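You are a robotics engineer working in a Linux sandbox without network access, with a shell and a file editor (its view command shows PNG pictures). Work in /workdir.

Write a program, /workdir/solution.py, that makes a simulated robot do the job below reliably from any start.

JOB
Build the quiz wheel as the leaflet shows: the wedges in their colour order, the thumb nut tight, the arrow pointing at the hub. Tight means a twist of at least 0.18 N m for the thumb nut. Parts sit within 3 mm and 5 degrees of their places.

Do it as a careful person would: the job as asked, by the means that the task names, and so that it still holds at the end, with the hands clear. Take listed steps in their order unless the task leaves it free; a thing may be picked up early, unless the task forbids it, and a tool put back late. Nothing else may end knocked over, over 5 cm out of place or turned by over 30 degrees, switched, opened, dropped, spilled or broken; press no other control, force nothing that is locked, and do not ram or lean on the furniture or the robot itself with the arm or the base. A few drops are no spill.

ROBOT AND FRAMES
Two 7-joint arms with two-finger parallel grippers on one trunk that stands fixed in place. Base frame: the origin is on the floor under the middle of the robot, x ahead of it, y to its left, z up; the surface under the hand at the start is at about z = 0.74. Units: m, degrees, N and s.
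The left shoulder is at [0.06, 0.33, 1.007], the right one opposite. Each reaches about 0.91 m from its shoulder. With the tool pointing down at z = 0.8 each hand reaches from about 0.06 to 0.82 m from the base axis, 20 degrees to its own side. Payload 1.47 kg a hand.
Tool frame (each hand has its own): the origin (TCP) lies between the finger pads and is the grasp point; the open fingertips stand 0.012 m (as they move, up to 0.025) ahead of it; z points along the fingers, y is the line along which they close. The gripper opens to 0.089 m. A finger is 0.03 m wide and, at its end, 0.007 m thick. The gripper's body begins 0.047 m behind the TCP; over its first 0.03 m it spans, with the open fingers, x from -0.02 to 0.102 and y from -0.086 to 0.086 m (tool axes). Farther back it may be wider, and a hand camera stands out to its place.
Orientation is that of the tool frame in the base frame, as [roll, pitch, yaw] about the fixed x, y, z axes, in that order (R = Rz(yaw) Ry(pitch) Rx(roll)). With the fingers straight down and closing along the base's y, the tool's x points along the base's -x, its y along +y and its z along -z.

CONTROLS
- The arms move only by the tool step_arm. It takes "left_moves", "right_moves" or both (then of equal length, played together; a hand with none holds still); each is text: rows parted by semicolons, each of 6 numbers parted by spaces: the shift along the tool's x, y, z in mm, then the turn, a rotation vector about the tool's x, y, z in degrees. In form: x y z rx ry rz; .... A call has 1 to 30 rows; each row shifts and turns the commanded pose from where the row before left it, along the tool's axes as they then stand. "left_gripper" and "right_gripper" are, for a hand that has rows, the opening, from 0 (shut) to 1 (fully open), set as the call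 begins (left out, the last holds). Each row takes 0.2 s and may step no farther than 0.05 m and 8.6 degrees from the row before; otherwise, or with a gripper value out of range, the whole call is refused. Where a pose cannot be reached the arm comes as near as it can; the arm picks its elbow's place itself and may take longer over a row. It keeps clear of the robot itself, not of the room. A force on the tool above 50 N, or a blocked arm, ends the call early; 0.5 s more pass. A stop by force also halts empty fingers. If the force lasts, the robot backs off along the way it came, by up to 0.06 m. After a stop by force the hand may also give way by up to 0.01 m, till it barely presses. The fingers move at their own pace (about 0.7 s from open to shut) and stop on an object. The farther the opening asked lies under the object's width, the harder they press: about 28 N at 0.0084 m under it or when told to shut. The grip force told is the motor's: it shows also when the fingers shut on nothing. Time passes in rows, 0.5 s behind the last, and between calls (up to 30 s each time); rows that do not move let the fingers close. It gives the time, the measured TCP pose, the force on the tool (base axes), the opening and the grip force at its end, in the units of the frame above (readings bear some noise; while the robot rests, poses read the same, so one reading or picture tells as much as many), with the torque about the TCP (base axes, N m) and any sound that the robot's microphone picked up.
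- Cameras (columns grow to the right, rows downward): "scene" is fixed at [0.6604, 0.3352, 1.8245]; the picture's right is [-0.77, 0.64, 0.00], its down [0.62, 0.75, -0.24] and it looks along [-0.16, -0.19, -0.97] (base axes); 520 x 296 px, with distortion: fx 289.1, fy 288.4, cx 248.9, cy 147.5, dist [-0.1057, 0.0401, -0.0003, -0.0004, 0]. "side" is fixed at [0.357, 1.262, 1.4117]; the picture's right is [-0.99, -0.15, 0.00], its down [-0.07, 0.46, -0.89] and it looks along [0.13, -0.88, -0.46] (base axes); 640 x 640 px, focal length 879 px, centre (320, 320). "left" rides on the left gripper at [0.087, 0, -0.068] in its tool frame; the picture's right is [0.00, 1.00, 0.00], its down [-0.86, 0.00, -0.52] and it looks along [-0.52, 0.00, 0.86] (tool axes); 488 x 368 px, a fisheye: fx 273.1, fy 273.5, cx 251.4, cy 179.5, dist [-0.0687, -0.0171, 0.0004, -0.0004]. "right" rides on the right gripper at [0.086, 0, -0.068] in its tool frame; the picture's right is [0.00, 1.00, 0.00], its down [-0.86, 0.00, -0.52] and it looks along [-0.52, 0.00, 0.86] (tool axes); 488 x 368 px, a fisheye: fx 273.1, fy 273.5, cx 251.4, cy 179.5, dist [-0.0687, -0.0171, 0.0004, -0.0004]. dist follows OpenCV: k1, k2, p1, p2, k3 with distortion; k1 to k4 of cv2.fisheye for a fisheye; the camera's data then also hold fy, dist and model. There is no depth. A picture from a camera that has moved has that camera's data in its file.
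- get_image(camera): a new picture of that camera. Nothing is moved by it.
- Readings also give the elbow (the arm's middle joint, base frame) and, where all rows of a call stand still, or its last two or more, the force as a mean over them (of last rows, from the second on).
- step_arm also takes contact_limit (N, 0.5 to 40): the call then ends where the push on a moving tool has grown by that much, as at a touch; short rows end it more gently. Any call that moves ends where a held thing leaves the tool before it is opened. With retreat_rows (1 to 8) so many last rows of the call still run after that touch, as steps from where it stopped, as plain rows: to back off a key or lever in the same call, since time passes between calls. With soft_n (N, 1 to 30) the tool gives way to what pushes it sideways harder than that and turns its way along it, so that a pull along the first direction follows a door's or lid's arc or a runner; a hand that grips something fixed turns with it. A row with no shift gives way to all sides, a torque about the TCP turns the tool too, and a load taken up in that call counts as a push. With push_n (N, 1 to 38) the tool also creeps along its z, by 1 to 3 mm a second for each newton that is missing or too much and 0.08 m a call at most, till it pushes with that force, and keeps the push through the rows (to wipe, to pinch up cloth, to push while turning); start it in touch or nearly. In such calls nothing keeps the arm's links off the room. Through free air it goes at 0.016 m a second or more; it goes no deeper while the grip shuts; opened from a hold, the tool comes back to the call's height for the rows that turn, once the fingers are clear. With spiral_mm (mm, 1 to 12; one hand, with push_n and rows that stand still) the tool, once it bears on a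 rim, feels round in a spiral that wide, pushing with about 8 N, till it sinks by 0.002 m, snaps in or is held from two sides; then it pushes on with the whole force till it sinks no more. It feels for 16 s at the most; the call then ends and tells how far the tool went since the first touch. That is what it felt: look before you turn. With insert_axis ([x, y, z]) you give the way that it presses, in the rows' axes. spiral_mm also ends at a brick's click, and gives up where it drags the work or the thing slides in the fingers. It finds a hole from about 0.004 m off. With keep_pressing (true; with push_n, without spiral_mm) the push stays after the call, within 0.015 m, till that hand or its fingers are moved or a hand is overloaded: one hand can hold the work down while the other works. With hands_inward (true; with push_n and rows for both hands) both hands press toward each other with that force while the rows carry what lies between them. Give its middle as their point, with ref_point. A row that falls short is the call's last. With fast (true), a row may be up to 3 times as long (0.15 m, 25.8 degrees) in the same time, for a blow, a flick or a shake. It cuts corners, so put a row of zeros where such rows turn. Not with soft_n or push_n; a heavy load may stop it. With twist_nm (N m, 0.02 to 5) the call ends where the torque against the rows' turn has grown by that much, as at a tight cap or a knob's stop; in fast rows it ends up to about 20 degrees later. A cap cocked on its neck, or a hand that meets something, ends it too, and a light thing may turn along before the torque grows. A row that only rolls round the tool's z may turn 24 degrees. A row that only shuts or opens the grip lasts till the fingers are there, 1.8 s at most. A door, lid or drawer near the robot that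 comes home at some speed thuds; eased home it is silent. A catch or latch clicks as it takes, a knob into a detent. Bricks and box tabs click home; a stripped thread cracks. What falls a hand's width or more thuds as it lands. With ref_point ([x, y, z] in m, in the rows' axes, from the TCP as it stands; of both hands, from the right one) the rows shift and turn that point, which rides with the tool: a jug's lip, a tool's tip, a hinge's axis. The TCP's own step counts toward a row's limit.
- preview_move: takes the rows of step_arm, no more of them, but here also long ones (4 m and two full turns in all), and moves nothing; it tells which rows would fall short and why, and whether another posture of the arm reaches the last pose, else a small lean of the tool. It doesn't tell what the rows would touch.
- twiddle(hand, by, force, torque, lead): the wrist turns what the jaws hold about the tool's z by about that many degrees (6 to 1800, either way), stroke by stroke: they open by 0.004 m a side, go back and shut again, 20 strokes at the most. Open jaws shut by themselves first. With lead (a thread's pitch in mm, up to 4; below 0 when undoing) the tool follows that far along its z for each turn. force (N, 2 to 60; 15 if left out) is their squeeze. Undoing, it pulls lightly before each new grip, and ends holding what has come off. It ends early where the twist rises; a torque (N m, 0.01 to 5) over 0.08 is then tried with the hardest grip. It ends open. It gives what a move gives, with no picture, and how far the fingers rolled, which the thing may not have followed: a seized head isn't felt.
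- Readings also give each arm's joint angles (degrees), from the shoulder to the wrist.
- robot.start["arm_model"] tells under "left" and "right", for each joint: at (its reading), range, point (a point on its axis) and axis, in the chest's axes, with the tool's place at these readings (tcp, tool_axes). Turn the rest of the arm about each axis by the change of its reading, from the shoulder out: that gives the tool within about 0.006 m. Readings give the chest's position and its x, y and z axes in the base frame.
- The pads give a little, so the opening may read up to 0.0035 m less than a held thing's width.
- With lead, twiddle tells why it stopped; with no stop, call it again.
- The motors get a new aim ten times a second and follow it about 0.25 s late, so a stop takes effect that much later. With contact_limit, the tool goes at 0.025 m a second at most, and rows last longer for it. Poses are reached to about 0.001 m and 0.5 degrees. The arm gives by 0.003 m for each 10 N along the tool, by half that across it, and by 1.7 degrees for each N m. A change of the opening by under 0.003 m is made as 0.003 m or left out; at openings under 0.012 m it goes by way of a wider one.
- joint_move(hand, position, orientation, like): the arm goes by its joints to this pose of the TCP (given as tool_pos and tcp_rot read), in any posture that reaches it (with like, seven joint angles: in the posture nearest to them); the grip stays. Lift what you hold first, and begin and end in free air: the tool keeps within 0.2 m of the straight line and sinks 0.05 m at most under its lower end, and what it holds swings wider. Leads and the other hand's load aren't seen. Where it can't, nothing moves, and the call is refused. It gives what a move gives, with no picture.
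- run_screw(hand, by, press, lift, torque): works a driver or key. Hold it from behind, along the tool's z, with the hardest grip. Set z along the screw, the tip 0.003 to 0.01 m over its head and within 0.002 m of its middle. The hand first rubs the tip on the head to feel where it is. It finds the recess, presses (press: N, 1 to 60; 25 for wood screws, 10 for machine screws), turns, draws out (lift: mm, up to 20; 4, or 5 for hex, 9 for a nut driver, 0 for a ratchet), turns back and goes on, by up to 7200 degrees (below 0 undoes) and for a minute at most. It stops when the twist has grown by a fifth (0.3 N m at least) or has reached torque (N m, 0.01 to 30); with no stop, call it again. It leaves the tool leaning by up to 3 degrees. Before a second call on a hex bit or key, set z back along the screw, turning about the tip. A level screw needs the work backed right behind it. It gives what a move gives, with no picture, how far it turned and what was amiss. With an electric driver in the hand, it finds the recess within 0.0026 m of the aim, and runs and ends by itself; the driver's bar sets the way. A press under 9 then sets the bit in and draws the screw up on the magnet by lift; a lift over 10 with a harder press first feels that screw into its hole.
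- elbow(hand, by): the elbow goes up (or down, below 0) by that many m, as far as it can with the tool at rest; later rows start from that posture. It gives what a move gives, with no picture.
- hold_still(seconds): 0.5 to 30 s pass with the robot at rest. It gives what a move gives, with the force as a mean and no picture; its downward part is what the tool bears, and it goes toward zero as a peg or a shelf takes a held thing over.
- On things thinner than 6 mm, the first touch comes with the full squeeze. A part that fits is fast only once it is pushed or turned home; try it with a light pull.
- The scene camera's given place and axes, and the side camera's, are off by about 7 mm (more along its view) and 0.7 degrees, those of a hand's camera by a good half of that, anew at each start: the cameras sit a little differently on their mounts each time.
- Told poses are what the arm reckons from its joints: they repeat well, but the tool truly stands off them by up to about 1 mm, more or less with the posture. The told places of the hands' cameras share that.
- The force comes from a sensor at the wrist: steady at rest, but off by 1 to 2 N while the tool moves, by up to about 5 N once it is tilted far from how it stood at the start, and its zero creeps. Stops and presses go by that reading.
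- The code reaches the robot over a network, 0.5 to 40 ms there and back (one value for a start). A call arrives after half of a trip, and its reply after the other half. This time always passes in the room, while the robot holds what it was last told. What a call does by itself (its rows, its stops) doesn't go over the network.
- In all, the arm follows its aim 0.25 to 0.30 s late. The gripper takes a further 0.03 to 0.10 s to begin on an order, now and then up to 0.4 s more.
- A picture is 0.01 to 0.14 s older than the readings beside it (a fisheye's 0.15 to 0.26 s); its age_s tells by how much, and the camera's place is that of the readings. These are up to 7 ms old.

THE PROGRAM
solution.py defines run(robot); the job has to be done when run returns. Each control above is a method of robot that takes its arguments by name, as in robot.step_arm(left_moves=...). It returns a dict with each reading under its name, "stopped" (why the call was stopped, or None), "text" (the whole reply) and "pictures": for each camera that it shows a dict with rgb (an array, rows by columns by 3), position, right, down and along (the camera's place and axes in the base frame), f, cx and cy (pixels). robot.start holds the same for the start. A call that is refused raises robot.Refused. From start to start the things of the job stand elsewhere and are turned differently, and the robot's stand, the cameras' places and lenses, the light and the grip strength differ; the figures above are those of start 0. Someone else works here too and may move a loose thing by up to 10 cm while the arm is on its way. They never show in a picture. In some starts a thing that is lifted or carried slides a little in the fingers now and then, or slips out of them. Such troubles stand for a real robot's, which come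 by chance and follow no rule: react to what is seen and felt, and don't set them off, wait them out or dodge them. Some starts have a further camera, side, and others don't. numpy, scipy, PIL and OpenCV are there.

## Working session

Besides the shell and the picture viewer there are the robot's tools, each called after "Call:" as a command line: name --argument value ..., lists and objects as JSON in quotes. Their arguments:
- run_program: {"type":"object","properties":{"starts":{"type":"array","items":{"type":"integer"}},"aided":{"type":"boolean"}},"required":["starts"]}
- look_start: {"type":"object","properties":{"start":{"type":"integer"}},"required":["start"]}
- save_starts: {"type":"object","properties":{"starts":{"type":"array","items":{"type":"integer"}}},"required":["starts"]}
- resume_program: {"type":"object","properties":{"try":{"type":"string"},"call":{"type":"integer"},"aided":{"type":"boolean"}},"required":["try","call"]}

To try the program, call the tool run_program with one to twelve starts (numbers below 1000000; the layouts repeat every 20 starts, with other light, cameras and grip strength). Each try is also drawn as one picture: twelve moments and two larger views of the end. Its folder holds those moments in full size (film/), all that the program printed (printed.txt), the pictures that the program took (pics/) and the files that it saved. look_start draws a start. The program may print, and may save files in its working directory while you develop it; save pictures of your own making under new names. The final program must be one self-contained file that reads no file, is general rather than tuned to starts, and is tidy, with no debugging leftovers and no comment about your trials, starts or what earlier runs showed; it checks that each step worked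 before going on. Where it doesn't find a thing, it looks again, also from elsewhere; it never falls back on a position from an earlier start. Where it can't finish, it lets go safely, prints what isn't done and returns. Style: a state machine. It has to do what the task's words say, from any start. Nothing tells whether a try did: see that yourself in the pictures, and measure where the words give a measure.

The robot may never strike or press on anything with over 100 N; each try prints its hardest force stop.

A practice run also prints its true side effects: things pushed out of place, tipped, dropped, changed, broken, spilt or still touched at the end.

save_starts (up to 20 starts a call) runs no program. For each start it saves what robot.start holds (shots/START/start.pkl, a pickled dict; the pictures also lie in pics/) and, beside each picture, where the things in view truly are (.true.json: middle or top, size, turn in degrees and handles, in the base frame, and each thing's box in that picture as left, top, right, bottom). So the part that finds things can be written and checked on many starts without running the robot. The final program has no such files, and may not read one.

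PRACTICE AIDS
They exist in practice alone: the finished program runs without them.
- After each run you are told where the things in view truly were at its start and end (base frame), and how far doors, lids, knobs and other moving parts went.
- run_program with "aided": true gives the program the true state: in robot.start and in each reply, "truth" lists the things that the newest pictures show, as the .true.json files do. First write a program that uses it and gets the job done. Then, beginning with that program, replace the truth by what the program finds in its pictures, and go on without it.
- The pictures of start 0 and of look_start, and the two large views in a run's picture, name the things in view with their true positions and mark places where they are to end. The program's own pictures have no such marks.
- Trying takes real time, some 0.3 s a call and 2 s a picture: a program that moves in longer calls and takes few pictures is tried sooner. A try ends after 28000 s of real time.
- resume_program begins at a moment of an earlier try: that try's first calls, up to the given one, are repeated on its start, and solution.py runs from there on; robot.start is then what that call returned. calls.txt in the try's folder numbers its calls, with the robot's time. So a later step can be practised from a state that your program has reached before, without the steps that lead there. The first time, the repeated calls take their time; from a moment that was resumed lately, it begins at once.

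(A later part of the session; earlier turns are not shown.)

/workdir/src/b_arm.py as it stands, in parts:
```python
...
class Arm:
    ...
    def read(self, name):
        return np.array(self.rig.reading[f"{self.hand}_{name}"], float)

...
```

View /workdir/v/a.png

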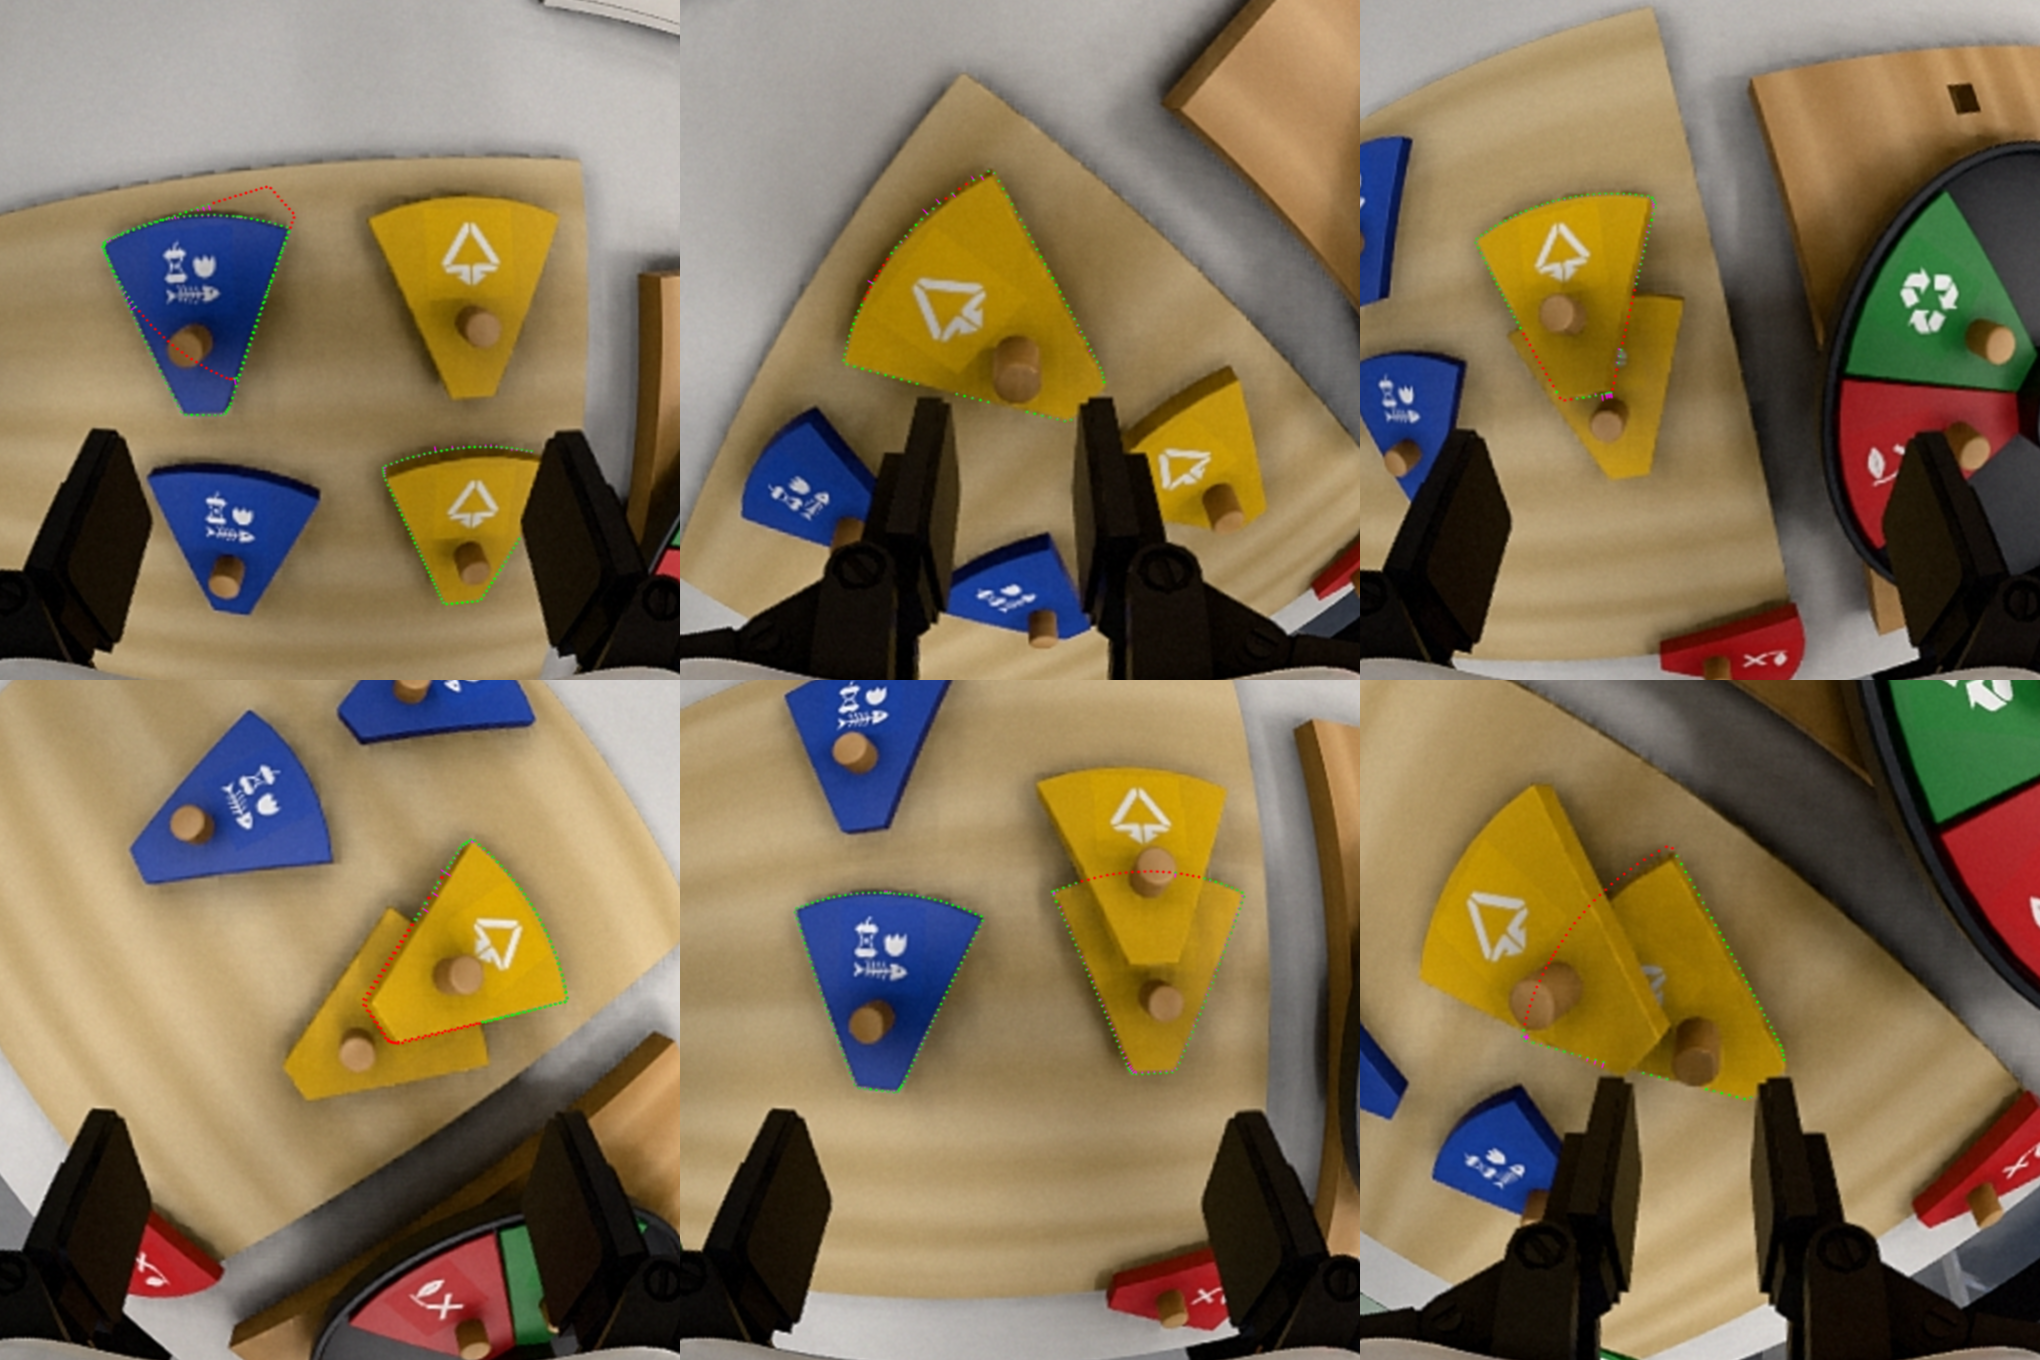

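```bash
cd /workdir && python3 - <<'E'
import glob,re
for run in sorted(glob.glob('runs/01[789]*')):
    try: L=open(run+'/trace.txt').read().replace('array','').replace('np.float64','').split('\n')
    except: continue
    for i,l in enumerate(L):
        if 'left the tool' in l or ('slipped' in l and l.startswith('SETBACK') and not any('left the tool' in x for x in L[i-4:i])):
            tk=[x for x in L[:i] if x.startswith('  take call')][-1]; n=len([x for x in L[:i] if x.startswith('  take call')])
            nx=[x for x in L[i:] if x.startswith('  look_closely')][:1]
            print(run[5:],'take#%d'%n,tk.split()[2],re.search(r"'(.*?)'",tk).group(1),'|',' '.join(l.split()[1:2]+l.split()[6:8]),re.findall(r'\[.*?\]',l)[:1],'->',nx and nx[0].split(',',1)[1][:55])
E
```

```text
017_start1 take#7 310 green wedge | 311 row 4 ['[303.1 560.1 875.4]'] ->  '[253.9 522.5 739. ] yaw 62.7 tilt 2.5')
017_start18 take#13 556 arrow | 557 row 4 ['[ 272.8 -421.5  868.2]'] ->  None)
018_start102 take#8 434 blue wedge | 435 row 4 ['[596.7 177.  874.3]'] ->  '[530.  153.7 758.9] yaw -2.0 tilt 14.7')
018_start102 take#11 528 red wedge | 530 row 6 ['[509.9 143.  874.1]'] ->  '[494.  254.4 747.4] yaw -79.0 tilt 0.9')
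018_start102 take#14 641 blue wedge | 666 row 7 ['[431.2 229.8 950.8]'] ->  '[410.4 284.4 746.9] yaw 21.8 tilt 0.9')
018_start104 take#4 167 red wedge | 169 row 13 ['[551.9  43.6 874.6]'] ->  '[550.4  41.6 778.6] yaw 89.2 tilt 0.0')
018_start108 take#7 267 green wedge | 269 row 4 ['[497.8 430.2 874.2]'] ->  '[491.  502.9 745.4] yaw -102.5 tilt 12.3')
018_start108 take#13 469 nut | 471 row 5 ['[ 526.9 -126.8  866.5]'] ->  '[ 508.2 -197.5  752.3] yaw 2.8 tilt 5.5')
018_start113 take#8 322 red wedge | 324 row 6 ['[473.6 394.9 873.3]'] ->  '[491.4 466.4 746.8] yaw -57.4 tilt 1.2')
018_start115 take#4 181 red wedge | 182 row 4 ['[577.4 417.4 873.8]'] ->  '[580.9 417.4 747.1] yaw 91.0 tilt 2.4')
018_start116 take#5 544 red wedge | 546 row 11 ['[352.7 145.  874.2]'] ->  '[418.8 582.7 739.9] yaw 108.0 tilt 0.1')
018_start116 take#12 946 blue wedge | 977 row 7 ['[380.3 232.9 929.8]'] ->  '[373.5 291.5 747.7] yaw 14.3 tilt 0.7')
019_start102 take#4 180 red wedge | 181 row 4 ['[514.1 324.8 874.9]'] ->  '[548.4 412.  740.1] yaw -122.9 tilt 0.9')
019_start108 take#5 212 yellow wedge | 213 row 4 ['[700.  240.7 876.3]'] ->  None)
```

```bash
cd /workdir && ls && wc -l src/*.py && cp -r src src_019
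```

```text
__pycache__
build.sh
data.py
dev_collect.py
dev_hook.py
dev_resume.py
dev_run.py
dev_x.py
e.py
e1.py
ed.py
kin.py
lib.py
mkres.py
o9.txt
off.py
pics
runs
shots
sm.py
snap.py
solution.py
src
src_017
src_018
start0
t1.py
t10.py
t11.py
t12.py
t13.py
t14.py
t15.py
t16.py
t17.py
t18.py
t19.py
t2.py
t20.py
t21.py
t22.py
t23.py
t24.py
t25.py
t26.py
t27.py
t28.py
t29.py
t3.py
t30.py
t31.py
t32.py
t33.py
t34.py
t35.py
t36.py
t37.py
t38.py
t39.py
t4.py
t40.py
t5.py
t6.py
t7.py
t8.py
t9.py
tr.sh
v
vf.py
world.pkl
  154 src/a_geom.py
  204 src/b_arm.py
   95 src/c_view.py
  226 src/d_fit.py
   64 src/e_parts.py
  205 src/f_find.py
  131 src/g_plan.py
  121 src/h_bench.py
  459 src/i_skills.py
  266 src/j_job.py
 1925 total
```

```bash
cd /workdir && cat src/a_geom.py src/b_arm.py src/c_view.py
```

```text
import enum
import functools
import itertools

import cv2
import numpy as np
from scipy import ndimage
from scipy.spatial import cKDTree
from scipy.spatial.transform import Rotation

X, Y, Z = np.eye(3)


# ---------------------------------------------------------------- geometry

def unit(v):
    return v / np.maximum(np.linalg.norm(v, axis=-1, keepdims=True), 1e-12)


def spin(vector):
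    """Rotation matrix of a rotation vector in radians."""
    return cv2.Rodrigues(np.asarray(vector, float))[0]


def turn(axis, degrees):
    return spin(np.asarray(axis) * np.radians(degrees))


def spin_of(matrix):
    return Rotation.from_matrix(matrix).as_rotvec()


def align(a, b):
    """The least rotation that takes direction a to direction b."""
    normal = np.cross(a, b)
    if np.linalg.norm(normal) < 1e-9 and a @ b < 0:
        return turn(unit(np.cross(a, [0.36, 0.48, 0.8])), 180)
    return spin(unit(normal) * np.arctan2(np.linalg.norm(normal), a @ b))


def angle_between(a, b):
    return np.degrees(np.arctan2(np.linalg.norm(np.cross(a, b)), a @ b))


def heading(v):
    return np.degrees(np.arctan2(v[1], v[0]))


def along(degrees):
    return turn(Z, degrees)[:, 0]


def wrap(degrees, period=360):
    return (degrees + period / 2) % period - period / 2


def flat_distance(a, b):
    return np.linalg.norm((np.asarray(a) - np.asarray(b))[..., :2], axis=-1)


class Pose:
    """A rigid placement: position p, and axes as the columns of R."""

    def __init__(self, p=(0, 0, 0), R=np.eye(3)):
        self.p = np.array(p, float)
        self.R = np.array(R, float)

    def __matmul__(self, other):
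        return Pose(self.p + self.R @ other.p, self.R @ other.R)

    def __call__(self, points):
        return np.asarray(points) @ self.R.T + self.p

    def inverse(self):
        return Pose(-self.R.T @ self.p, self.R.T)

    def shifted(self, by):
        return Pose(self.p + by, self.R)

    def nudged(self, step):
        """Shifted by step[:3] and turned about its origin by step[3:], in the outer axes."""
        return Pose(self.p + step[:3], spin(step[3:6]) @ self.R)

    def levelled(self):
        return Pose(self.p, turn(Z, self.yaw))

    def toward(self, other, share):
        return Pose(self.p + share * (other.p - self.p),
                    self.R @ spin(share * spin_of(self.R.T @ other.R)))

    def gap(self, other):
        """Distance in metres and angle in degrees to another pose."""
        return (np.linalg.norm(self.p - other.p),
                np.degrees(np.linalg.norm(spin_of(self.R.T @ other.R))))

    @property
    def yaw(self):
        return heading(self.R[:, 0])

    @property
    def tilt(self):
        return angle_between(self.R[:, 2], Z)


def circle(radius, count=48):
    angles = np.arange(count) * 2 * np.pi / count
    return radius * np.c_[np.cos(angles), np.sin(angles)]


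def rectangle(x0, x1, y0, y1):
    return np.array([[x0, y0], [x1, y0], [x1, y1], [x0, y1]])


class Prism:
    """A convex outline (anticlockwise) drawn out along z, with sample points on its edges."""

    def __init__(self, outline, z0, z1, step=0.002, hole=False):
        outline = np.asarray(outline, float)
        n = len(outline)
        sides = np.roll(outline, -1, 0) - outline
        outward = unit(np.c_[sides[:, 1], -sides[:, 0], np.zeros(n)])
        self.hole, self.height = hole, z1 - z0
        self.normals = np.vstack([outward, Z, -Z])
        self.offsets = np.r_[(outward[:, :2] * outline).sum(1), z1, -z0]
        self.corners = np.vstack([np.c_[outline, np.full(n, z)] for z in (z0, z1)])
        rows = []
        for i in range(n):
            j = (i + 1) % n
            low, high = self.corners[i], self.corners[n + i]
            for a, b, faces in ((high, self.corners[n + j], (i, n)),
                                (low, self.corners[j], (i, n + 1)),
                                (low, high, (i, (i - 1) % n))):
                count = max(1, round(np.linalg.norm(b - a) / step))
                rows += [np.r_[a + (b - a) * (k + 0.5) / count, unit(b - a), faces]
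                         for k in range(count)]
        rows = np.array(rows)
        self.points, self.tangents = rows[:, :3], rows[:, 3:6]
        self.faces = rows[:, 6:].astype(int)
        self.bulge = unit(self.normals[self.faces].sum(1))
        self.on_top = self.faces[:, 1] == n
        self.upright = self.faces[:, 1] < n

    def entry(self, eye, points):
        """Where the rays from eye (0) through the points (1) enter; inf where they miss."""
        rate = (points - eye) @ self.normals.T
        rate[np.abs(rate) < 1e-12] = 1e-12
        t = (self.offsets - self.normals @ eye) / rate
        enter = np.where(rate < 0, t, 0).max(1)
        leave = np.where(rate > 0, t, np.inf).min(1)
        return np.where(enter < leave, enter, np.inf)

    def depth(self, points):
        """How far inside the points are; negative outside."""
        return (self.offsets - points @ self.normals.T).min(-1)


# ---------------------------------------------------------------- the arms

class Setback(Exception):
    """A step did not work out; the state machine may try it again."""


FULL_OPENING = 0.089
STILL = "0 0 0 0 0 0"
FELL_SHORT = "the arm fell short"
DOWN = np.diag([1.0, -1.0, -1.0])
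CAMERA_PLACE = np.array([0.087, 0.0, -0.068])
LINE_OF_SIGHT = turn(Y, -24) @ Z        # clear of the fingers, near the picture's middle


def hand_axes(yaw, lean=0.0):
    """Fingers down with the camera toward yaw; lean swings the fingertips that way too."""
    return turn(Z, yaw) @ DOWN @ turn(Y, lean)


class Rig:
    """The robot and its newest readings."""

    def __init__(self, robot):
        self.robot, self.reading = robot, robot.start

    def call(self, control, **arguments):
        try:
            self.reading = getattr(self.robot, control)(**arguments)
        except self.robot.Refused as refusal:
            raise Setback(f"{control} was refused: {refusal}") from refusal
        return self.reading.get("stopped") or ""


class Arm:
    """One arm: its kinematics, its moves and its camera."""

    def __init__(self, rig, hand):
        self.rig, self.hand, self.camera = rig, hand, Camera()
        start = rig.robot.start
        model = start["arm_model"][hand]
        chest = Pose(start["chest position"], np.array(start["chest axes"]).T)
        self.zero, self.limits = np.array(model["at"]), np.array(model["range"])
        self.pivots = chest(model["point"])
        self.axes = unit(np.array(model["axis"]) @ chest.R.T)
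        self.zero_tool = chest @ Pose(model["tcp"], np.array(model["tool_axes"]).T)
        self.shoulder = self.pivots[0]
        self.side = np.sign(self.shoulder[1])
        self.resync()

    def read(self, name):
        return np.array(self.rig.reading[f"{self.hand}_{name}"], float)

    @property
    def tool(self):
        axes = Rotation.from_euler("xyz", self.read("tcp_rot"), degrees=True).as_matrix()
        return Pose(self.read("tool_pos"), axes)

    @property
    def width(self):
        return float(self.read("grip_width"))

    def bearing(self, point):
        return heading(np.asarray(point) - self.shoulder)

    def forward(self, joints):
        link, pivots, axes = Pose(), [], []
        for pivot, axis, change in zip(self.pivots, self.axes, joints - self.zero):
            pivots.append(link(pivot))
            axes.append(link.R @ axis)
            rotation = turn(axis, change)
            link = link @ Pose(pivot - rotation @ pivot, rotation)
        return link @ self.zero_tool, np.array(pivots), np.array(axes)

    def posture(self, goal):
        """Elbow-up joint angles for a tool pose, or None if it is out of easy reach."""
        first = -self.side * self.bearing(goal.p)
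        joints = np.array([first, 10, 5, 110, 0, 60, self.side * self.roll(goal)], float)
        low, high = self.limits.T.copy()
        low[3], low[6], high[6] = 32, -400, 400
        for count in range(60):
            tool, pivots, axes = self.forward(joints)
            error = np.r_[goal.p - tool.p, 0.3 * spin_of(goal.R @ tool.R.T)]
            if np.linalg.norm(error) < 5e-4 and count > 5:
                joints[6] = wrap(joints[6])
                easy = abs(joints[2]) < 75 and joints[5] > 15 and abs(joints[6]) < 155
                return joints if easy else None
            jacobian = np.vstack([np.cross(axes, tool.p - pivots).T, 0.3 * axes.T])
            if joints[3] >= high[3] and count > 5:
                jacobian[:, 3] = 0
            inverse = jacobian.T @ np.linalg.inv(jacobian @ jacobian.T + 1e-4 * np.eye(6))
            step = np.degrees(inverse @ error)
            joints = np.clip(joints + step * min(1, 20 / np.abs(step).max()), low, high)
        return None

    def roll(self, pose):
        """How far the camera is turned from pointing away from the shoulder."""
        upright = align(pose.R[:, 2], -Z) @ pose.R
        return wrap(heading(upright[:, 0]) - self.bearing(pose.p))

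    def line(self, start, goal, step):
        """Poses along a straight line, rolling the way round that the last joint allows."""
        leans = [spin_of(align(-Z, pose.R[:, 2])) for pose in (start, goal)]
        yaws = [self.bearing(pose.p) + self.roll(pose) for pose in (start, goal)]
        if start.gap(goal)[1] < 20:
            yaws[1] = yaws[0] + wrap(yaws[1] - yaws[0])
        degrees = abs(yaws[1] - yaws[0]) + np.degrees(np.linalg.norm(leans[1] - leans[0]))
        count = int(max(1, np.ceil(start.gap(goal)[0] / step), np.ceil(degrees / 8)))
        return [Pose(start.p + s * (goal.p - start.p),
                     spin(leans[0] + s * (leans[1] - leans[0]))
                     @ hand_axes(yaws[0] + s * (yaws[1] - yaws[0])))
                for s in np.arange(1, count + 1) / count]

    def vantage(self, spot, distance, roll=0.0, lean=0.0):
        """A pose from which the camera sees the spot from that distance. The hand tilts in
        toward the shoulder or out as it must, to stay within reach."""
        bearing, inward = self.bearing(spot), 30 * ramp(flat_distance(spot, self.shoulder), 0.40, 0.18)
        for tilt in sorted(range(-40, 41, 5), key=abs):
            axes = turn(along(bearing + 90), inward + tilt) @ hand_axes(bearing + roll, lean)
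            pose = Pose(spot - axes @ (CAMERA_PLACE + distance * LINE_OF_SIGHT), axes)
            if self.posture(pose) is not None:
                return pose
        raise Setback(f"the {self.hand} hand cannot look at {np.round(spot, 2)}")

    def resync(self):
        """Take the measured pose for the commanded one."""
        self.aim, self.samples = self.tool, 1

    def step(self, rows, opening=None, **options):
        arguments = {f"{self.hand}_moves": ";".join(rows), **options}
        if opening is not None:
            arguments[f"{self.hand}_gripper"] = float(np.clip(opening / FULL_OPENING, 0, 1))
        return self.rig.call("step_arm", **arguments)

    def follow(self, poses, opening=None, **options):
        """Go through the poses. Gives the reason if the robot stopped on the way."""
        for first in range(0, len(poses), 28):
            rows = []
            for pose in poses[first:first + 28]:
                move = self.aim.inverse() @ pose
                rows.append(" ".join(f"{value:.4f}" for value in
                                     np.r_[move.p * 1000, np.degrees(spin_of(move.R))]))
                self.aim = pose
            stopped = self.step(rows + [STILL], opening, **options)
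            distance, angle = self.aim.gap(self.tool)
            if stopped or distance > 0.004 or angle > 2.5:
                self.resync()
                return stopped or FELL_SHORT
            if distance > 0.0015:
                self.samples = 0
            if np.linalg.norm(self.read("force")) < 4:
                self.samples = min(self.samples + 1, 5)
                self.aim = self.aim.toward(self.tool, 1 / self.samples)
        return ""

    def route(self, goals, step):
        """Poses along straight lines from goal to goal."""
        poses = [self.aim]
        for goal in goals:
            if goal is goals[-1] or max(poses[-1].gap(goal)) > 1e-5:
                poses += self.line(poses[-1], goal, step)
        return poses[1:]

    def go(self, *goals, opening=None, step=0.035):
        """Move through free air. An arm that only fell short gets a second try."""
        stopped = self.follow(self.route(goals, step), opening)
        if stopped == FELL_SHORT and self.aim.gap(goals[-1])[0] < 0.02:
            stopped = self.follow(self.route(goals[-1:], step))
        if stopped:
            raise Setback(f"{self.hand} hand: {stopped}")

    def settle(self, goal):
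        """Go to a nearby pose, and make up for what the arm lands off it."""
        self.go(goal, step=0.01)
        for _ in range(2):
            if flat_distance(self.tool.p, goal.p) > 0.0003:
                self.go(self.aim.shifted((goal.p - self.tool.p) * [1, 1, 0]))

    def feel(self, *goals, force=4, step=0.002):
        """Move slowly till the hand meets something; tells whether it did."""
        return bool(self.follow(self.route(goals, step), contact_limit=force))

    def press_down(self, force, **options):
        self.step([STILL] * (2 + force // 5), push_n=force, insert_axis=(self.aim.R.T @ -Z).tolist(), **options)
        self.resync()

    def set_opening(self, opening):
        self.step([STILL] * 3, opening)

    def swing_to(self, goal):
        """Go by the joints, high above the table, into the elbow-up posture."""
        orientation = Rotation.from_matrix(goal.R).as_euler("xyz", degrees=True)
        stopped = self.rig.call("joint_move", hand=self.hand, position=goal.p.tolist(),
                                orientation=orientation.tolist(),
                                like=self.posture(goal).tolist())
        self.resync()
        if stopped:
            raise Setback(f"{self.hand} arm: {stopped}")

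    def look(self):
        self.rig.call("hold_still", seconds=0.5)
        picture = self.rig.robot.get_image(camera=self.hand)["pictures"][self.hand]
        return View(picture, self.camera, self.tool, self.width)


# ---------------------------------------------------------------- pictures

class Camera:
    """What is learned about a hand camera: the error of its mount and its colour cast."""

    def __init__(self):
        self.error = np.zeros(6)
        self.gain = np.ones(3)


def finger_tip(width):
    """How far the fingertips stand ahead of the TCP at this opening."""
    return np.sqrt(0.055 ** 2 - (width / 2 - 0.009) ** 2) - 0.030


def finger_blocks(width):
    """The room that fingers and gripper body take up in the hand camera's picture."""
    inner, tip = width / 2, finger_tip(width)
    spans = [(0.0165, inner - 0.0005, inner + 0.009, tip + 0.0015),
             (0.0185, inner - 0.0005, inner + 0.018, tip - 0.019),
             (0.021, max(inner - 0.02, 0.0), inner + 0.04, tip - 0.048)]
    blocks = [Prism(rectangle(-x, x, *sorted((side * y0, side * y1))), -0.1, z, step=1)
              for x, y0, y1, z in spans for side in (-1, 1)]
    return blocks + [Prism(rectangle(-0.04, 0.04, -0.06, 0.06), -0.1, -0.046, step=1)]


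class View:
    """One picture of a fisheye hand camera, with the hand's pose and opening. The camera's
    place is reckoned from the hand's, so that what is seen can be reached as it is seen."""

    def __init__(self, picture, camera, tool, width):
        self.camera, self.tool = camera, tool
        self.raw = picture["rgb"].astype(np.float32)
        axes = np.c_[picture["right"], picture["down"], picture["along"]]
        self.told = Pose(tool(CAMERA_PLACE), Rotation.from_matrix(axes).as_matrix())
        self.focal = np.array([picture["f"], picture.get("fy", picture["f"])])
        self.centre = np.array([picture["cx"], picture["cy"]])
        self.dist = np.r_[np.asarray(picture["dist"], float)[3::-1], 1.0]
        self.fingers = finger_blocks(width)
        self.maps = {}

    @property
    def pose(self):
        return self.told @ Pose().nudged(self.camera.error)

    def project(self, points, pose=None):
        pose = pose or self.pose
        local = (np.asarray(points) - pose.p) @ pose.R
        radius = np.maximum(np.hypot(local[..., 0], local[..., 1]), 1e-9)
        theta = np.minimum(np.arctan2(radius, local[..., 2]), 1.5)
        bent = theta * np.polyval(self.dist, theta ** 2)
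        return local[..., :2] * (bent / radius)[..., None] * self.focal + self.centre

    def rays(self, pixels):
        offset = (np.asarray(pixels, float) - self.centre) / self.focal
        table = np.linspace(0, 1.4, 400)
        theta = np.interp(np.linalg.norm(offset, axis=-1),
                          table * np.polyval(self.dist, table ** 2), table)[..., None]
        return np.concatenate([unit(offset) * np.sin(theta), np.cos(theta)], -1) @ self.pose.R.T

    def on_plane(self, pixels, height):
        rays, eye = self.rays(pixels), self.pose.p
        return eye + rays * (height - eye[2]) / np.minimum(rays[..., 2:], -1e-3)

    def sees(self, points, margin=4):
        """Which points lie in the picture and are not behind the hand itself."""
        pixels = self.project(points)
        size = np.array(self.raw.shape[1::-1])
        good = ((pixels > margin) & (pixels < size - 1 - margin)).all(1)
        good &= np.linalg.norm((pixels - self.centre) / self.focal, axis=1) < 0.86
        to_tool = self.tool.inverse()
        eye, local = to_tool(self.pose.p), to_tool(points)
        for block in self.fingers:
            good &= block.entry(eye, local) > 1
        return good

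    def map(self, name):
        """The white-balanced picture ("rgb"), or how much each pixel shows a named colour."""
        if name not in self.maps:
            if name == "rgb":
                self.maps[name] = self.raw * self.camera.gain.astype(np.float32)
            else:
                self.maps[name] = colour_score(self.map("rgb"), name)
        return self.maps[name]

    def sample(self, name, pixels):
        image = self.map(name)
        pixels = np.asarray(pixels, np.float32)
        if pixels.size == 0:
            return np.zeros(pixels.shape[:-1] + image.shape[2:], np.float32)
        grid = pixels if pixels.ndim == 3 else pixels[None]
        values = cv2.remap(image, grid, None, cv2.INTER_LINEAR, borderMode=cv2.BORDER_REPLICATE)
        return values if pixels.ndim == 3 else values[0]
```

```bash
cd /workdir && cat src/d_fit.py src/e_parts.py
```

```text
# ---------------------------------------------------------------- fitting shapes to pictures

# Hue, the hue's half width, and the saturations between which a colour fades in.
COLOURS = {"red": (358, 13, 0.35, 0.6), "yellow": (47, 8, 0.6, 0.8), "green": (130, 35, 0.25, 0.5),
           "blue": (224, 22, 0.3, 0.55), "wood": (36, 14, 0.1, 0.25),
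           "reddish": (6, 24, 0.35, 0.6), "yellowish": (42, 15, 0.6, 0.8)}


def ramp(value, low, high):
    return np.clip((value - low) / (high - low), 0, 1)


def colour_score(rgb, name):
    """From 0 to 1, how well each pixel shows the named colour."""
    hsv = cv2.cvtColor(cv2.GaussianBlur(rgb, (0, 0), 0.6), cv2.COLOR_RGB2HSV)
    hue, saturation, value = np.moveaxis(hsv, -1, 0)
    if name == "black":
        score = ramp(value, 85, 55) * ramp(saturation * value, 28, 16)
    elif name == "pale":
        score = ramp(value, 35, 60) * ramp(saturation, 0.28, 0.16)
    elif name == "steel":
        score = np.maximum(ramp(value, 140, 110), ramp(saturation, 0.28, 0.16))
    elif name == "orange":
        score = (ramp(saturation * (1 - hue / 60), 0.33, 0.42) * ramp(hue, 9, 14)
                 * ramp(value, 15, 35))
    else:
        middle, spread, low, high = COLOURS[name]
        score = (ramp(np.abs(wrap(hue - middle)), spread + 3, spread - 3)
                 * ramp(saturation, low, high) * ramp(value, 15, 35))
    return score.astype(np.float32)


class Shape:
    """A part as prisms. Its colour helps to tell its edges from others: by "outline" only
    those against the background count, by "top" those of its top faces, by "all" both.
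    The edges show so far inside the true ones as trim tells."""

    def __init__(self, prisms, colour, edges, caps=(), trim=0.0):
        self.prisms, self.colour, self.edges, self.caps, self.trim = prisms, colour, edges, caps, trim
        self.solids = [prism for prism in prisms if not prism.hole] + list(caps)
        self.cloud = np.vstack([part for solid in self.solids
                                for part in (solid.corners, solid.points[~solid.upright])])

    @property
    def members(self):
        return [(self, Pose())]

    def using(self, edges, trim=0.0, colour=None):
        return Shape(self.prisms, colour or self.colour, edges, self.caps, trim)

    def entry(self, pose, eye, points):
        back = pose.inverse()
        return np.min([solid.entry(back(eye), back(points)) for solid in self.solids], 0)

    def corners(self, pose):
        return pose(np.vstack([solid.corners for solid in self.solids]))

    def contour(self, pose, view, others=()):
        """Visible edge points in the shape's own frame, with their pixels and outward normals."""
        eye = pose.inverse()(view.pose.p)
        found = []
        for prism in self.prisms:
            ahead = (prism.normals @ eye - prism.offsets)[prism.faces]
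            facing = ahead > 0
            outline = facing.sum(1) == 1
            sight = np.linalg.norm(prism.points - eye, axis=1)
            side_pixels = view.focal[0] * prism.height * ahead[:, 0] / sight ** 2
            rim = prism.on_top & facing[:, 1]
            if prism.hole:
                keep = rim
            elif self.edges == "outline":
                keep = outline
            else:
                keep = rim & ((side_pixels < 0.4) | (side_pixels > 4))
                if self.edges == "all":
                    keep |= outline & ~rim & (side_pixels > 0.4) | outline & prism.upright
            points, tangents = prism.points[keep], prism.tangents[keep]
            across = unit(np.cross(tangents, points - eye))
            side = np.where(outline[:, None], prism.bulge, prism.normals[prism.faces[:, 0]])
            if prism.hole:
                side = -prism.normals[prism.faces[:, 0]]
            across *= np.where((across * side[keep]).sum(1) < 0, -1, 1)[:, None]
            free = np.ones(len(points), bool)
            for solid in self.solids:
                if solid is not prism and not prism.hole:
                    limit = np.inf if self.edges == "outline" else 0.995
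                    for shift in (-0.0012, 0.0012):
                        free &= solid.entry(eye, points + shift * across) >= limit
            found.append(np.c_[points - self.trim * across, tangents, across][free])
        found = np.vstack(found)
        world = pose(found[:, :3])
        if len(found):
            free = view.sees(world)
            for shape, where in others:
                free &= shape.entry(where, view.pose.p, world) > 0.995
            found, world = found[free], world[free]
        pixels = view.project(world)
        tangent = view.project(world + 1e-4 * found[:, 3:6] @ pose.R.T) - pixels
        across = view.project(world + 1e-4 * found[:, 6:9] @ pose.R.T) - pixels
        normals = unit(tangent[:, ::-1] * [1, -1])
        normals *= np.sign((normals * across).sum(1))[:, None]
        return found[:, :3], pixels, normals


class Group:
    """Shapes at fixed places in one frame, to be fitted as a whole."""

    def __init__(self, members):
        self.members = members


def find_edges(view, shape, pixels, normals, reach):
    """Offset of the likeliest edge along each normal, in pixels, and how clear it is."""
    steps = np.arange(-reach - 3, reach + 3.1, 0.5)
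    lines = pixels[:, None] + steps[None, :, None] * normals[:, None]
    aside = normals[:, None, ::-1] * [1, -1]
    profile = sum(view.sample("rgb", lines + k * aside) for k in (-1, 0, 1)) / 3
    slope = ndimage.gaussian_filter1d(profile, 1.4, axis=1, order=1) * 2
    level = ndimage.gaussian_filter1d(profile.max(2), 3, axis=1)
    strength = np.linalg.norm(slope, axis=2) * np.sqrt(120 / (level + 20))
    colour = view.sample(shape.colour, lines)
    inside, outside = colour[:, 2:-10], colour[:, 10:-2]
    if shape.edges == "outline":
        gate = np.maximum(inside, colour[:, :-12]) * (1 - np.minimum(outside, colour[:, 12:]))
    else:
        gate = np.maximum(inside, 0.6 * (shape.edges == "all")) * (1 - 0.5 * outside)
    middle, before, after = strength[:, 6:-6], strength[:, 5:-7], strength[:, 7:-5]
    clearness = (middle >= before) * (middle > after) * gate * np.sqrt(middle)
    best = np.argmax(clearness * np.exp(-0.5 * (steps[6:-6] / reach) ** 2), 1)
    pick = np.arange(len(pixels)), best
    bend = np.minimum(before[pick] - 2 * middle[pick] + after[pick], -1e-6)
    offset = steps[6:-6][best] + np.clip(0.25 * (before[pick] - after[pick]) / bend, -0.25, 0.25)
    return offset, ramp(clearness[pick], 0.7, 2.0)


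class Fit:
    """A fitted pose, and the share of the shape's visible edges that the pictures bear out."""

    def __init__(self, pose, support, count):
        self.pose, self.support, self.count = pose, support, count


def match_edges(shape, pose, views, reach, others):
    matches, members = [], shape.members
    for view, (member, place) in itertools.product(views, members):
        around = [(other, pose @ where) for other, where in members if where is not place]
        points, pixels, normals = member.contour(pose @ place, view, around + list(others))
        if len(points):
            offset, weight = find_edges(view, member, pixels, normals, reach)
            matches.append((view, place(points), pixels + offset[:, None] * normals, normals, weight))
    return matches


def solve(residuals, weights, start, prior, spread, scale):
    """Robust Gauss-Newton steps on residuals(x), with x drawn toward prior by spread."""
    x = np.array(start, float)
    base = residuals(x)
    jacobian = np.stack([(residuals(x + 1e-6 * e) - base) / 1e-6 for e in np.eye(len(x))], 1)
    stiffness = 1 / np.asarray(spread, float) ** 2
    step = np.zeros(len(x))
    for _ in range(5):
        w = weights / (1 + ((base + jacobian @ step) / scale) ** 2) ** 2 / max(scale, 1) ** 2
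        step = -np.linalg.solve(jacobian.T @ (w[:, None] * jacobian) + np.diag(stiffness),
                                jacobian.T @ (w * base) + stiffness * (x - prior))
    return x + step


def fit_shape(shape, guess, views, spread, reaches=(8, 5, 3, 2, 2), others=(), axes=np.eye(3)):
    """Move a shape from guess till its edges meet those in the views. spread holds how far
    it may be off: metres along the three axes, then degrees about them."""
    spread = np.r_[spread[:3], np.radians(spread[3:]), 0.15]
    x = np.zeros(7)

    def placed(v):
        return guess.nudged(np.r_[axes @ v[:3], axes @ v[3:6]])

    for reach in reaches:
        matches = match_edges(shape, placed(x), views, reach, others)
        if not matches:
            return Fit(guess, 0.0, 0)

        def residuals(v):
            pose = placed(v)
            return np.concatenate([((view.project(pose(points)) - seen) * normals).sum(1) + v[6]
                                   for view, points, seen, normals, _ in matches])

        weights = np.concatenate([match[4] for match in matches])
        x = solve(residuals, weights, x, np.zeros(7), spread, reach / 2)
    near = weights * ramp(np.abs(residuals(x)), 1.4, 0.7)
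    return Fit(placed(x), near.mean(), len(near))


def track(shape, guesses, view, spread, others=(), axes=np.eye(3)):
    """Fit a shape close to the first guess; where that fit is poor, try wide around them all."""
    near = fit_shape(shape, guesses[0], [view], spread, (5, 3, 2, 2), others, axes)
    if near.support > 0.9:
        return near
    fits = [fit_shape(shape, guess, [view], 2.5 * np.array(spread), (18, 13, 9, 6, 4, 3, 2, 2), others, axes)
            for guess in guesses]
    far = max(fits, key=lambda fit: fit.support * (fit.count > 45))
    return far if far.count > 45 and far.support > max(0.7, near.support + 0.08) else near


def calibrate(camera, views, shape, guess):
    """Find the camera's mount error together with the pose of a level shape that stands
    still in all the views, at a known height. Gives that pose and its support."""
    spread = np.r_[[0.004] * 3, [0.008] * 3, 0.02, 0.02, 0.00001, 0.2, 0.2]
    x = np.r_[camera.error, np.zeros(5)]

    def placed(v):
        return guess.nudged(np.r_[v[6:9], 0, 0, v[9]])

    def residuals(v):
        mount, pose = Pose().nudged(v[:6]), placed(v)
        return np.concatenate([
            ((view.project(pose(points), view.told @ mount) - seen) * normals).sum(1) + v[10]
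            for view, points, seen, normals, _ in matches])

    for reach in (14, 10, 7, 5, 3, 2, 2):
        matches = match_edges(shape, placed(x), views, reach, ())
        weights = np.concatenate([match[4] for match in matches])
        x = solve(residuals, weights, x, np.zeros(len(x)), spread, reach / 2)
        camera.error = x[:6]
    return placed(x), (weights * ramp(np.abs(residuals(x)), 1.4, 0.7)).mean()


# ---------------------------------------------------------------- the parts

def ring(radius, bore, height, colour, edges):
    """A ring whose origin is the middle of its underside."""
    return Shape([Prism(circle(radius, 40), 0, height), Prism(circle(bore, 20), 0, height, hole=True)],
                 colour, edges)


def wedge_outline():
    inner, outer, gap, half = 0.021, 0.095, 0.00038, np.radians(22.5)
    arc = np.linspace(-1, 1, 9) * (half - np.arcsin(gap / outer))
    y = inner * np.tan(half) - gap / np.cos(half)
    outline = np.vstack([[inner, -y], outer * np.c_[np.cos(arc), np.sin(arc)], [inner, y]])
    return outline - [KNOB_RADIUS, 0]


WEDGE_ORDER = ("green", "red", "yellow", "blue") * 2    # anticlockwise, from the arrow's left

BASE_HEIGHT = 0.022
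SHOULDER_HEIGHT, STUD_HEIGHT = 0.0425, 0.0615           # of the axle, above the base
SOCKET_DISTANCE, SOCKET_DEPTH = 0.122, 0.018
BOARD_HEIGHT = 0.012
COLLAR_HEIGHT, DISC_HEIGHT, NUT_HEIGHT = 0.012, 0.009, 0.016
DISH_FLOOR, DISH_RIM, HUB_HEIGHT = 0.005, 0.012, 0.030
KNOB_RADIUS = 0.0495                                    # from the axle to a seated wedge's knob
WEDGE_HEIGHT, KNOB_HEIGHT = 0.010, 0.026
HEAD_BOTTOM, ARROW_HEIGHT = 0.0623, 0.074

# The base's origin is at the axle's foot, with x toward the socket.
BASE_OUTLINE = rectangle(-0.115, 0.145, -0.085, 0.085)
BASE = Shape([Prism(BASE_OUTLINE, -BASE_HEIGHT, 0, step=0.004),
              Prism(rectangle(-0.006, 0.006, -0.006, 0.006) + [SOCKET_DISTANCE, 0], -0.01, 0,
                    hole=True)],
             "wood", "top", caps=[Prism(circle(0.007, 12), 0, STUD_HEIGHT)])
# The parts board's origin is the middle of its top; its pegs and holder stand along -x.
BOARD_OUTLINE = rectangle(-0.150, 0.150, -0.152, 0.152)
BOARD = Shape([Prism(BOARD_OUTLINE, -BOARD_HEIGHT, 0, step=0.006)], "wood", "top")
PEGS = Shape([Prism(circle(0.003, 8) + [-0.118, y], 0, 0.006) for y in (0.110, 0.040, -0.030)],
             "wood", "top")
HOLDER_PLACE = Pose([-0.118, -0.115, 0.024])
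HOLDER = Shape([Prism(rectangle(-0.014, 0.014, -0.014, 0.014), -0.024, 0),
                Prism(rectangle(-0.0063, 0.0063, -0.0063, 0.0063), -0.02, 0, hole=True)], "wood", "top")
# The leaflet's origin is the middle of its lower edge, with x up its face.
LEAFLET = Shape([Prism(rectangle(0, 0.32, -0.3, 0.3), -0.1, 0, step=0.02)], None, None)
COLLAR = ring(0.015, 0.0073, COLLAR_HEIGHT, "pale", "top")
DISC = ring(0.0229, 0.0046, DISC_HEIGHT, "steel", "top")
NUT = Shape([Prism(circle(0.0156, 40), 0.004, NUT_HEIGHT),
             Prism(circle(0.004, 16), 0, NUT_HEIGHT, hole=True)], "orange", "all")
DISH = Shape([Prism(circle(0.0998, 120), 0, DISH_RIM, step=0.005)], "black", "outline",
             caps=[Prism(circle(0.020, 20), 0, HUB_HEIGHT)])
# A wedge's origin is under its knob, with x toward its rim.
WEDGES = {colour: Shape([Prism(wedge_outline(), 0, WEDGE_HEIGHT, step=0.0025)], colour, "outline",
                        caps=[Prism(circle(0.0068, 12), WEDGE_HEIGHT, KNOB_HEIGHT)])
          for colour in WEDGE_ORDER}
# The arrow's origin is the foot of its post, with x toward its point.
HEAD_OUTLINE = np.array([[-7, -13.6], [6.5, -13.6], [41.4, 0], [6.5, 13.6], [-7, 13.6]]) / 1000
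ARROW = Shape([Prism(rectangle(-0.006, 0.006, -0.006, 0.006), 0, HEAD_BOTTOM),
               Prism(HEAD_OUTLINE, HEAD_BOTTOM, ARROW_HEIGHT)], "orange", "outline")


def wedge(number):
    return WEDGES[WEDGE_ORDER[number]]
```

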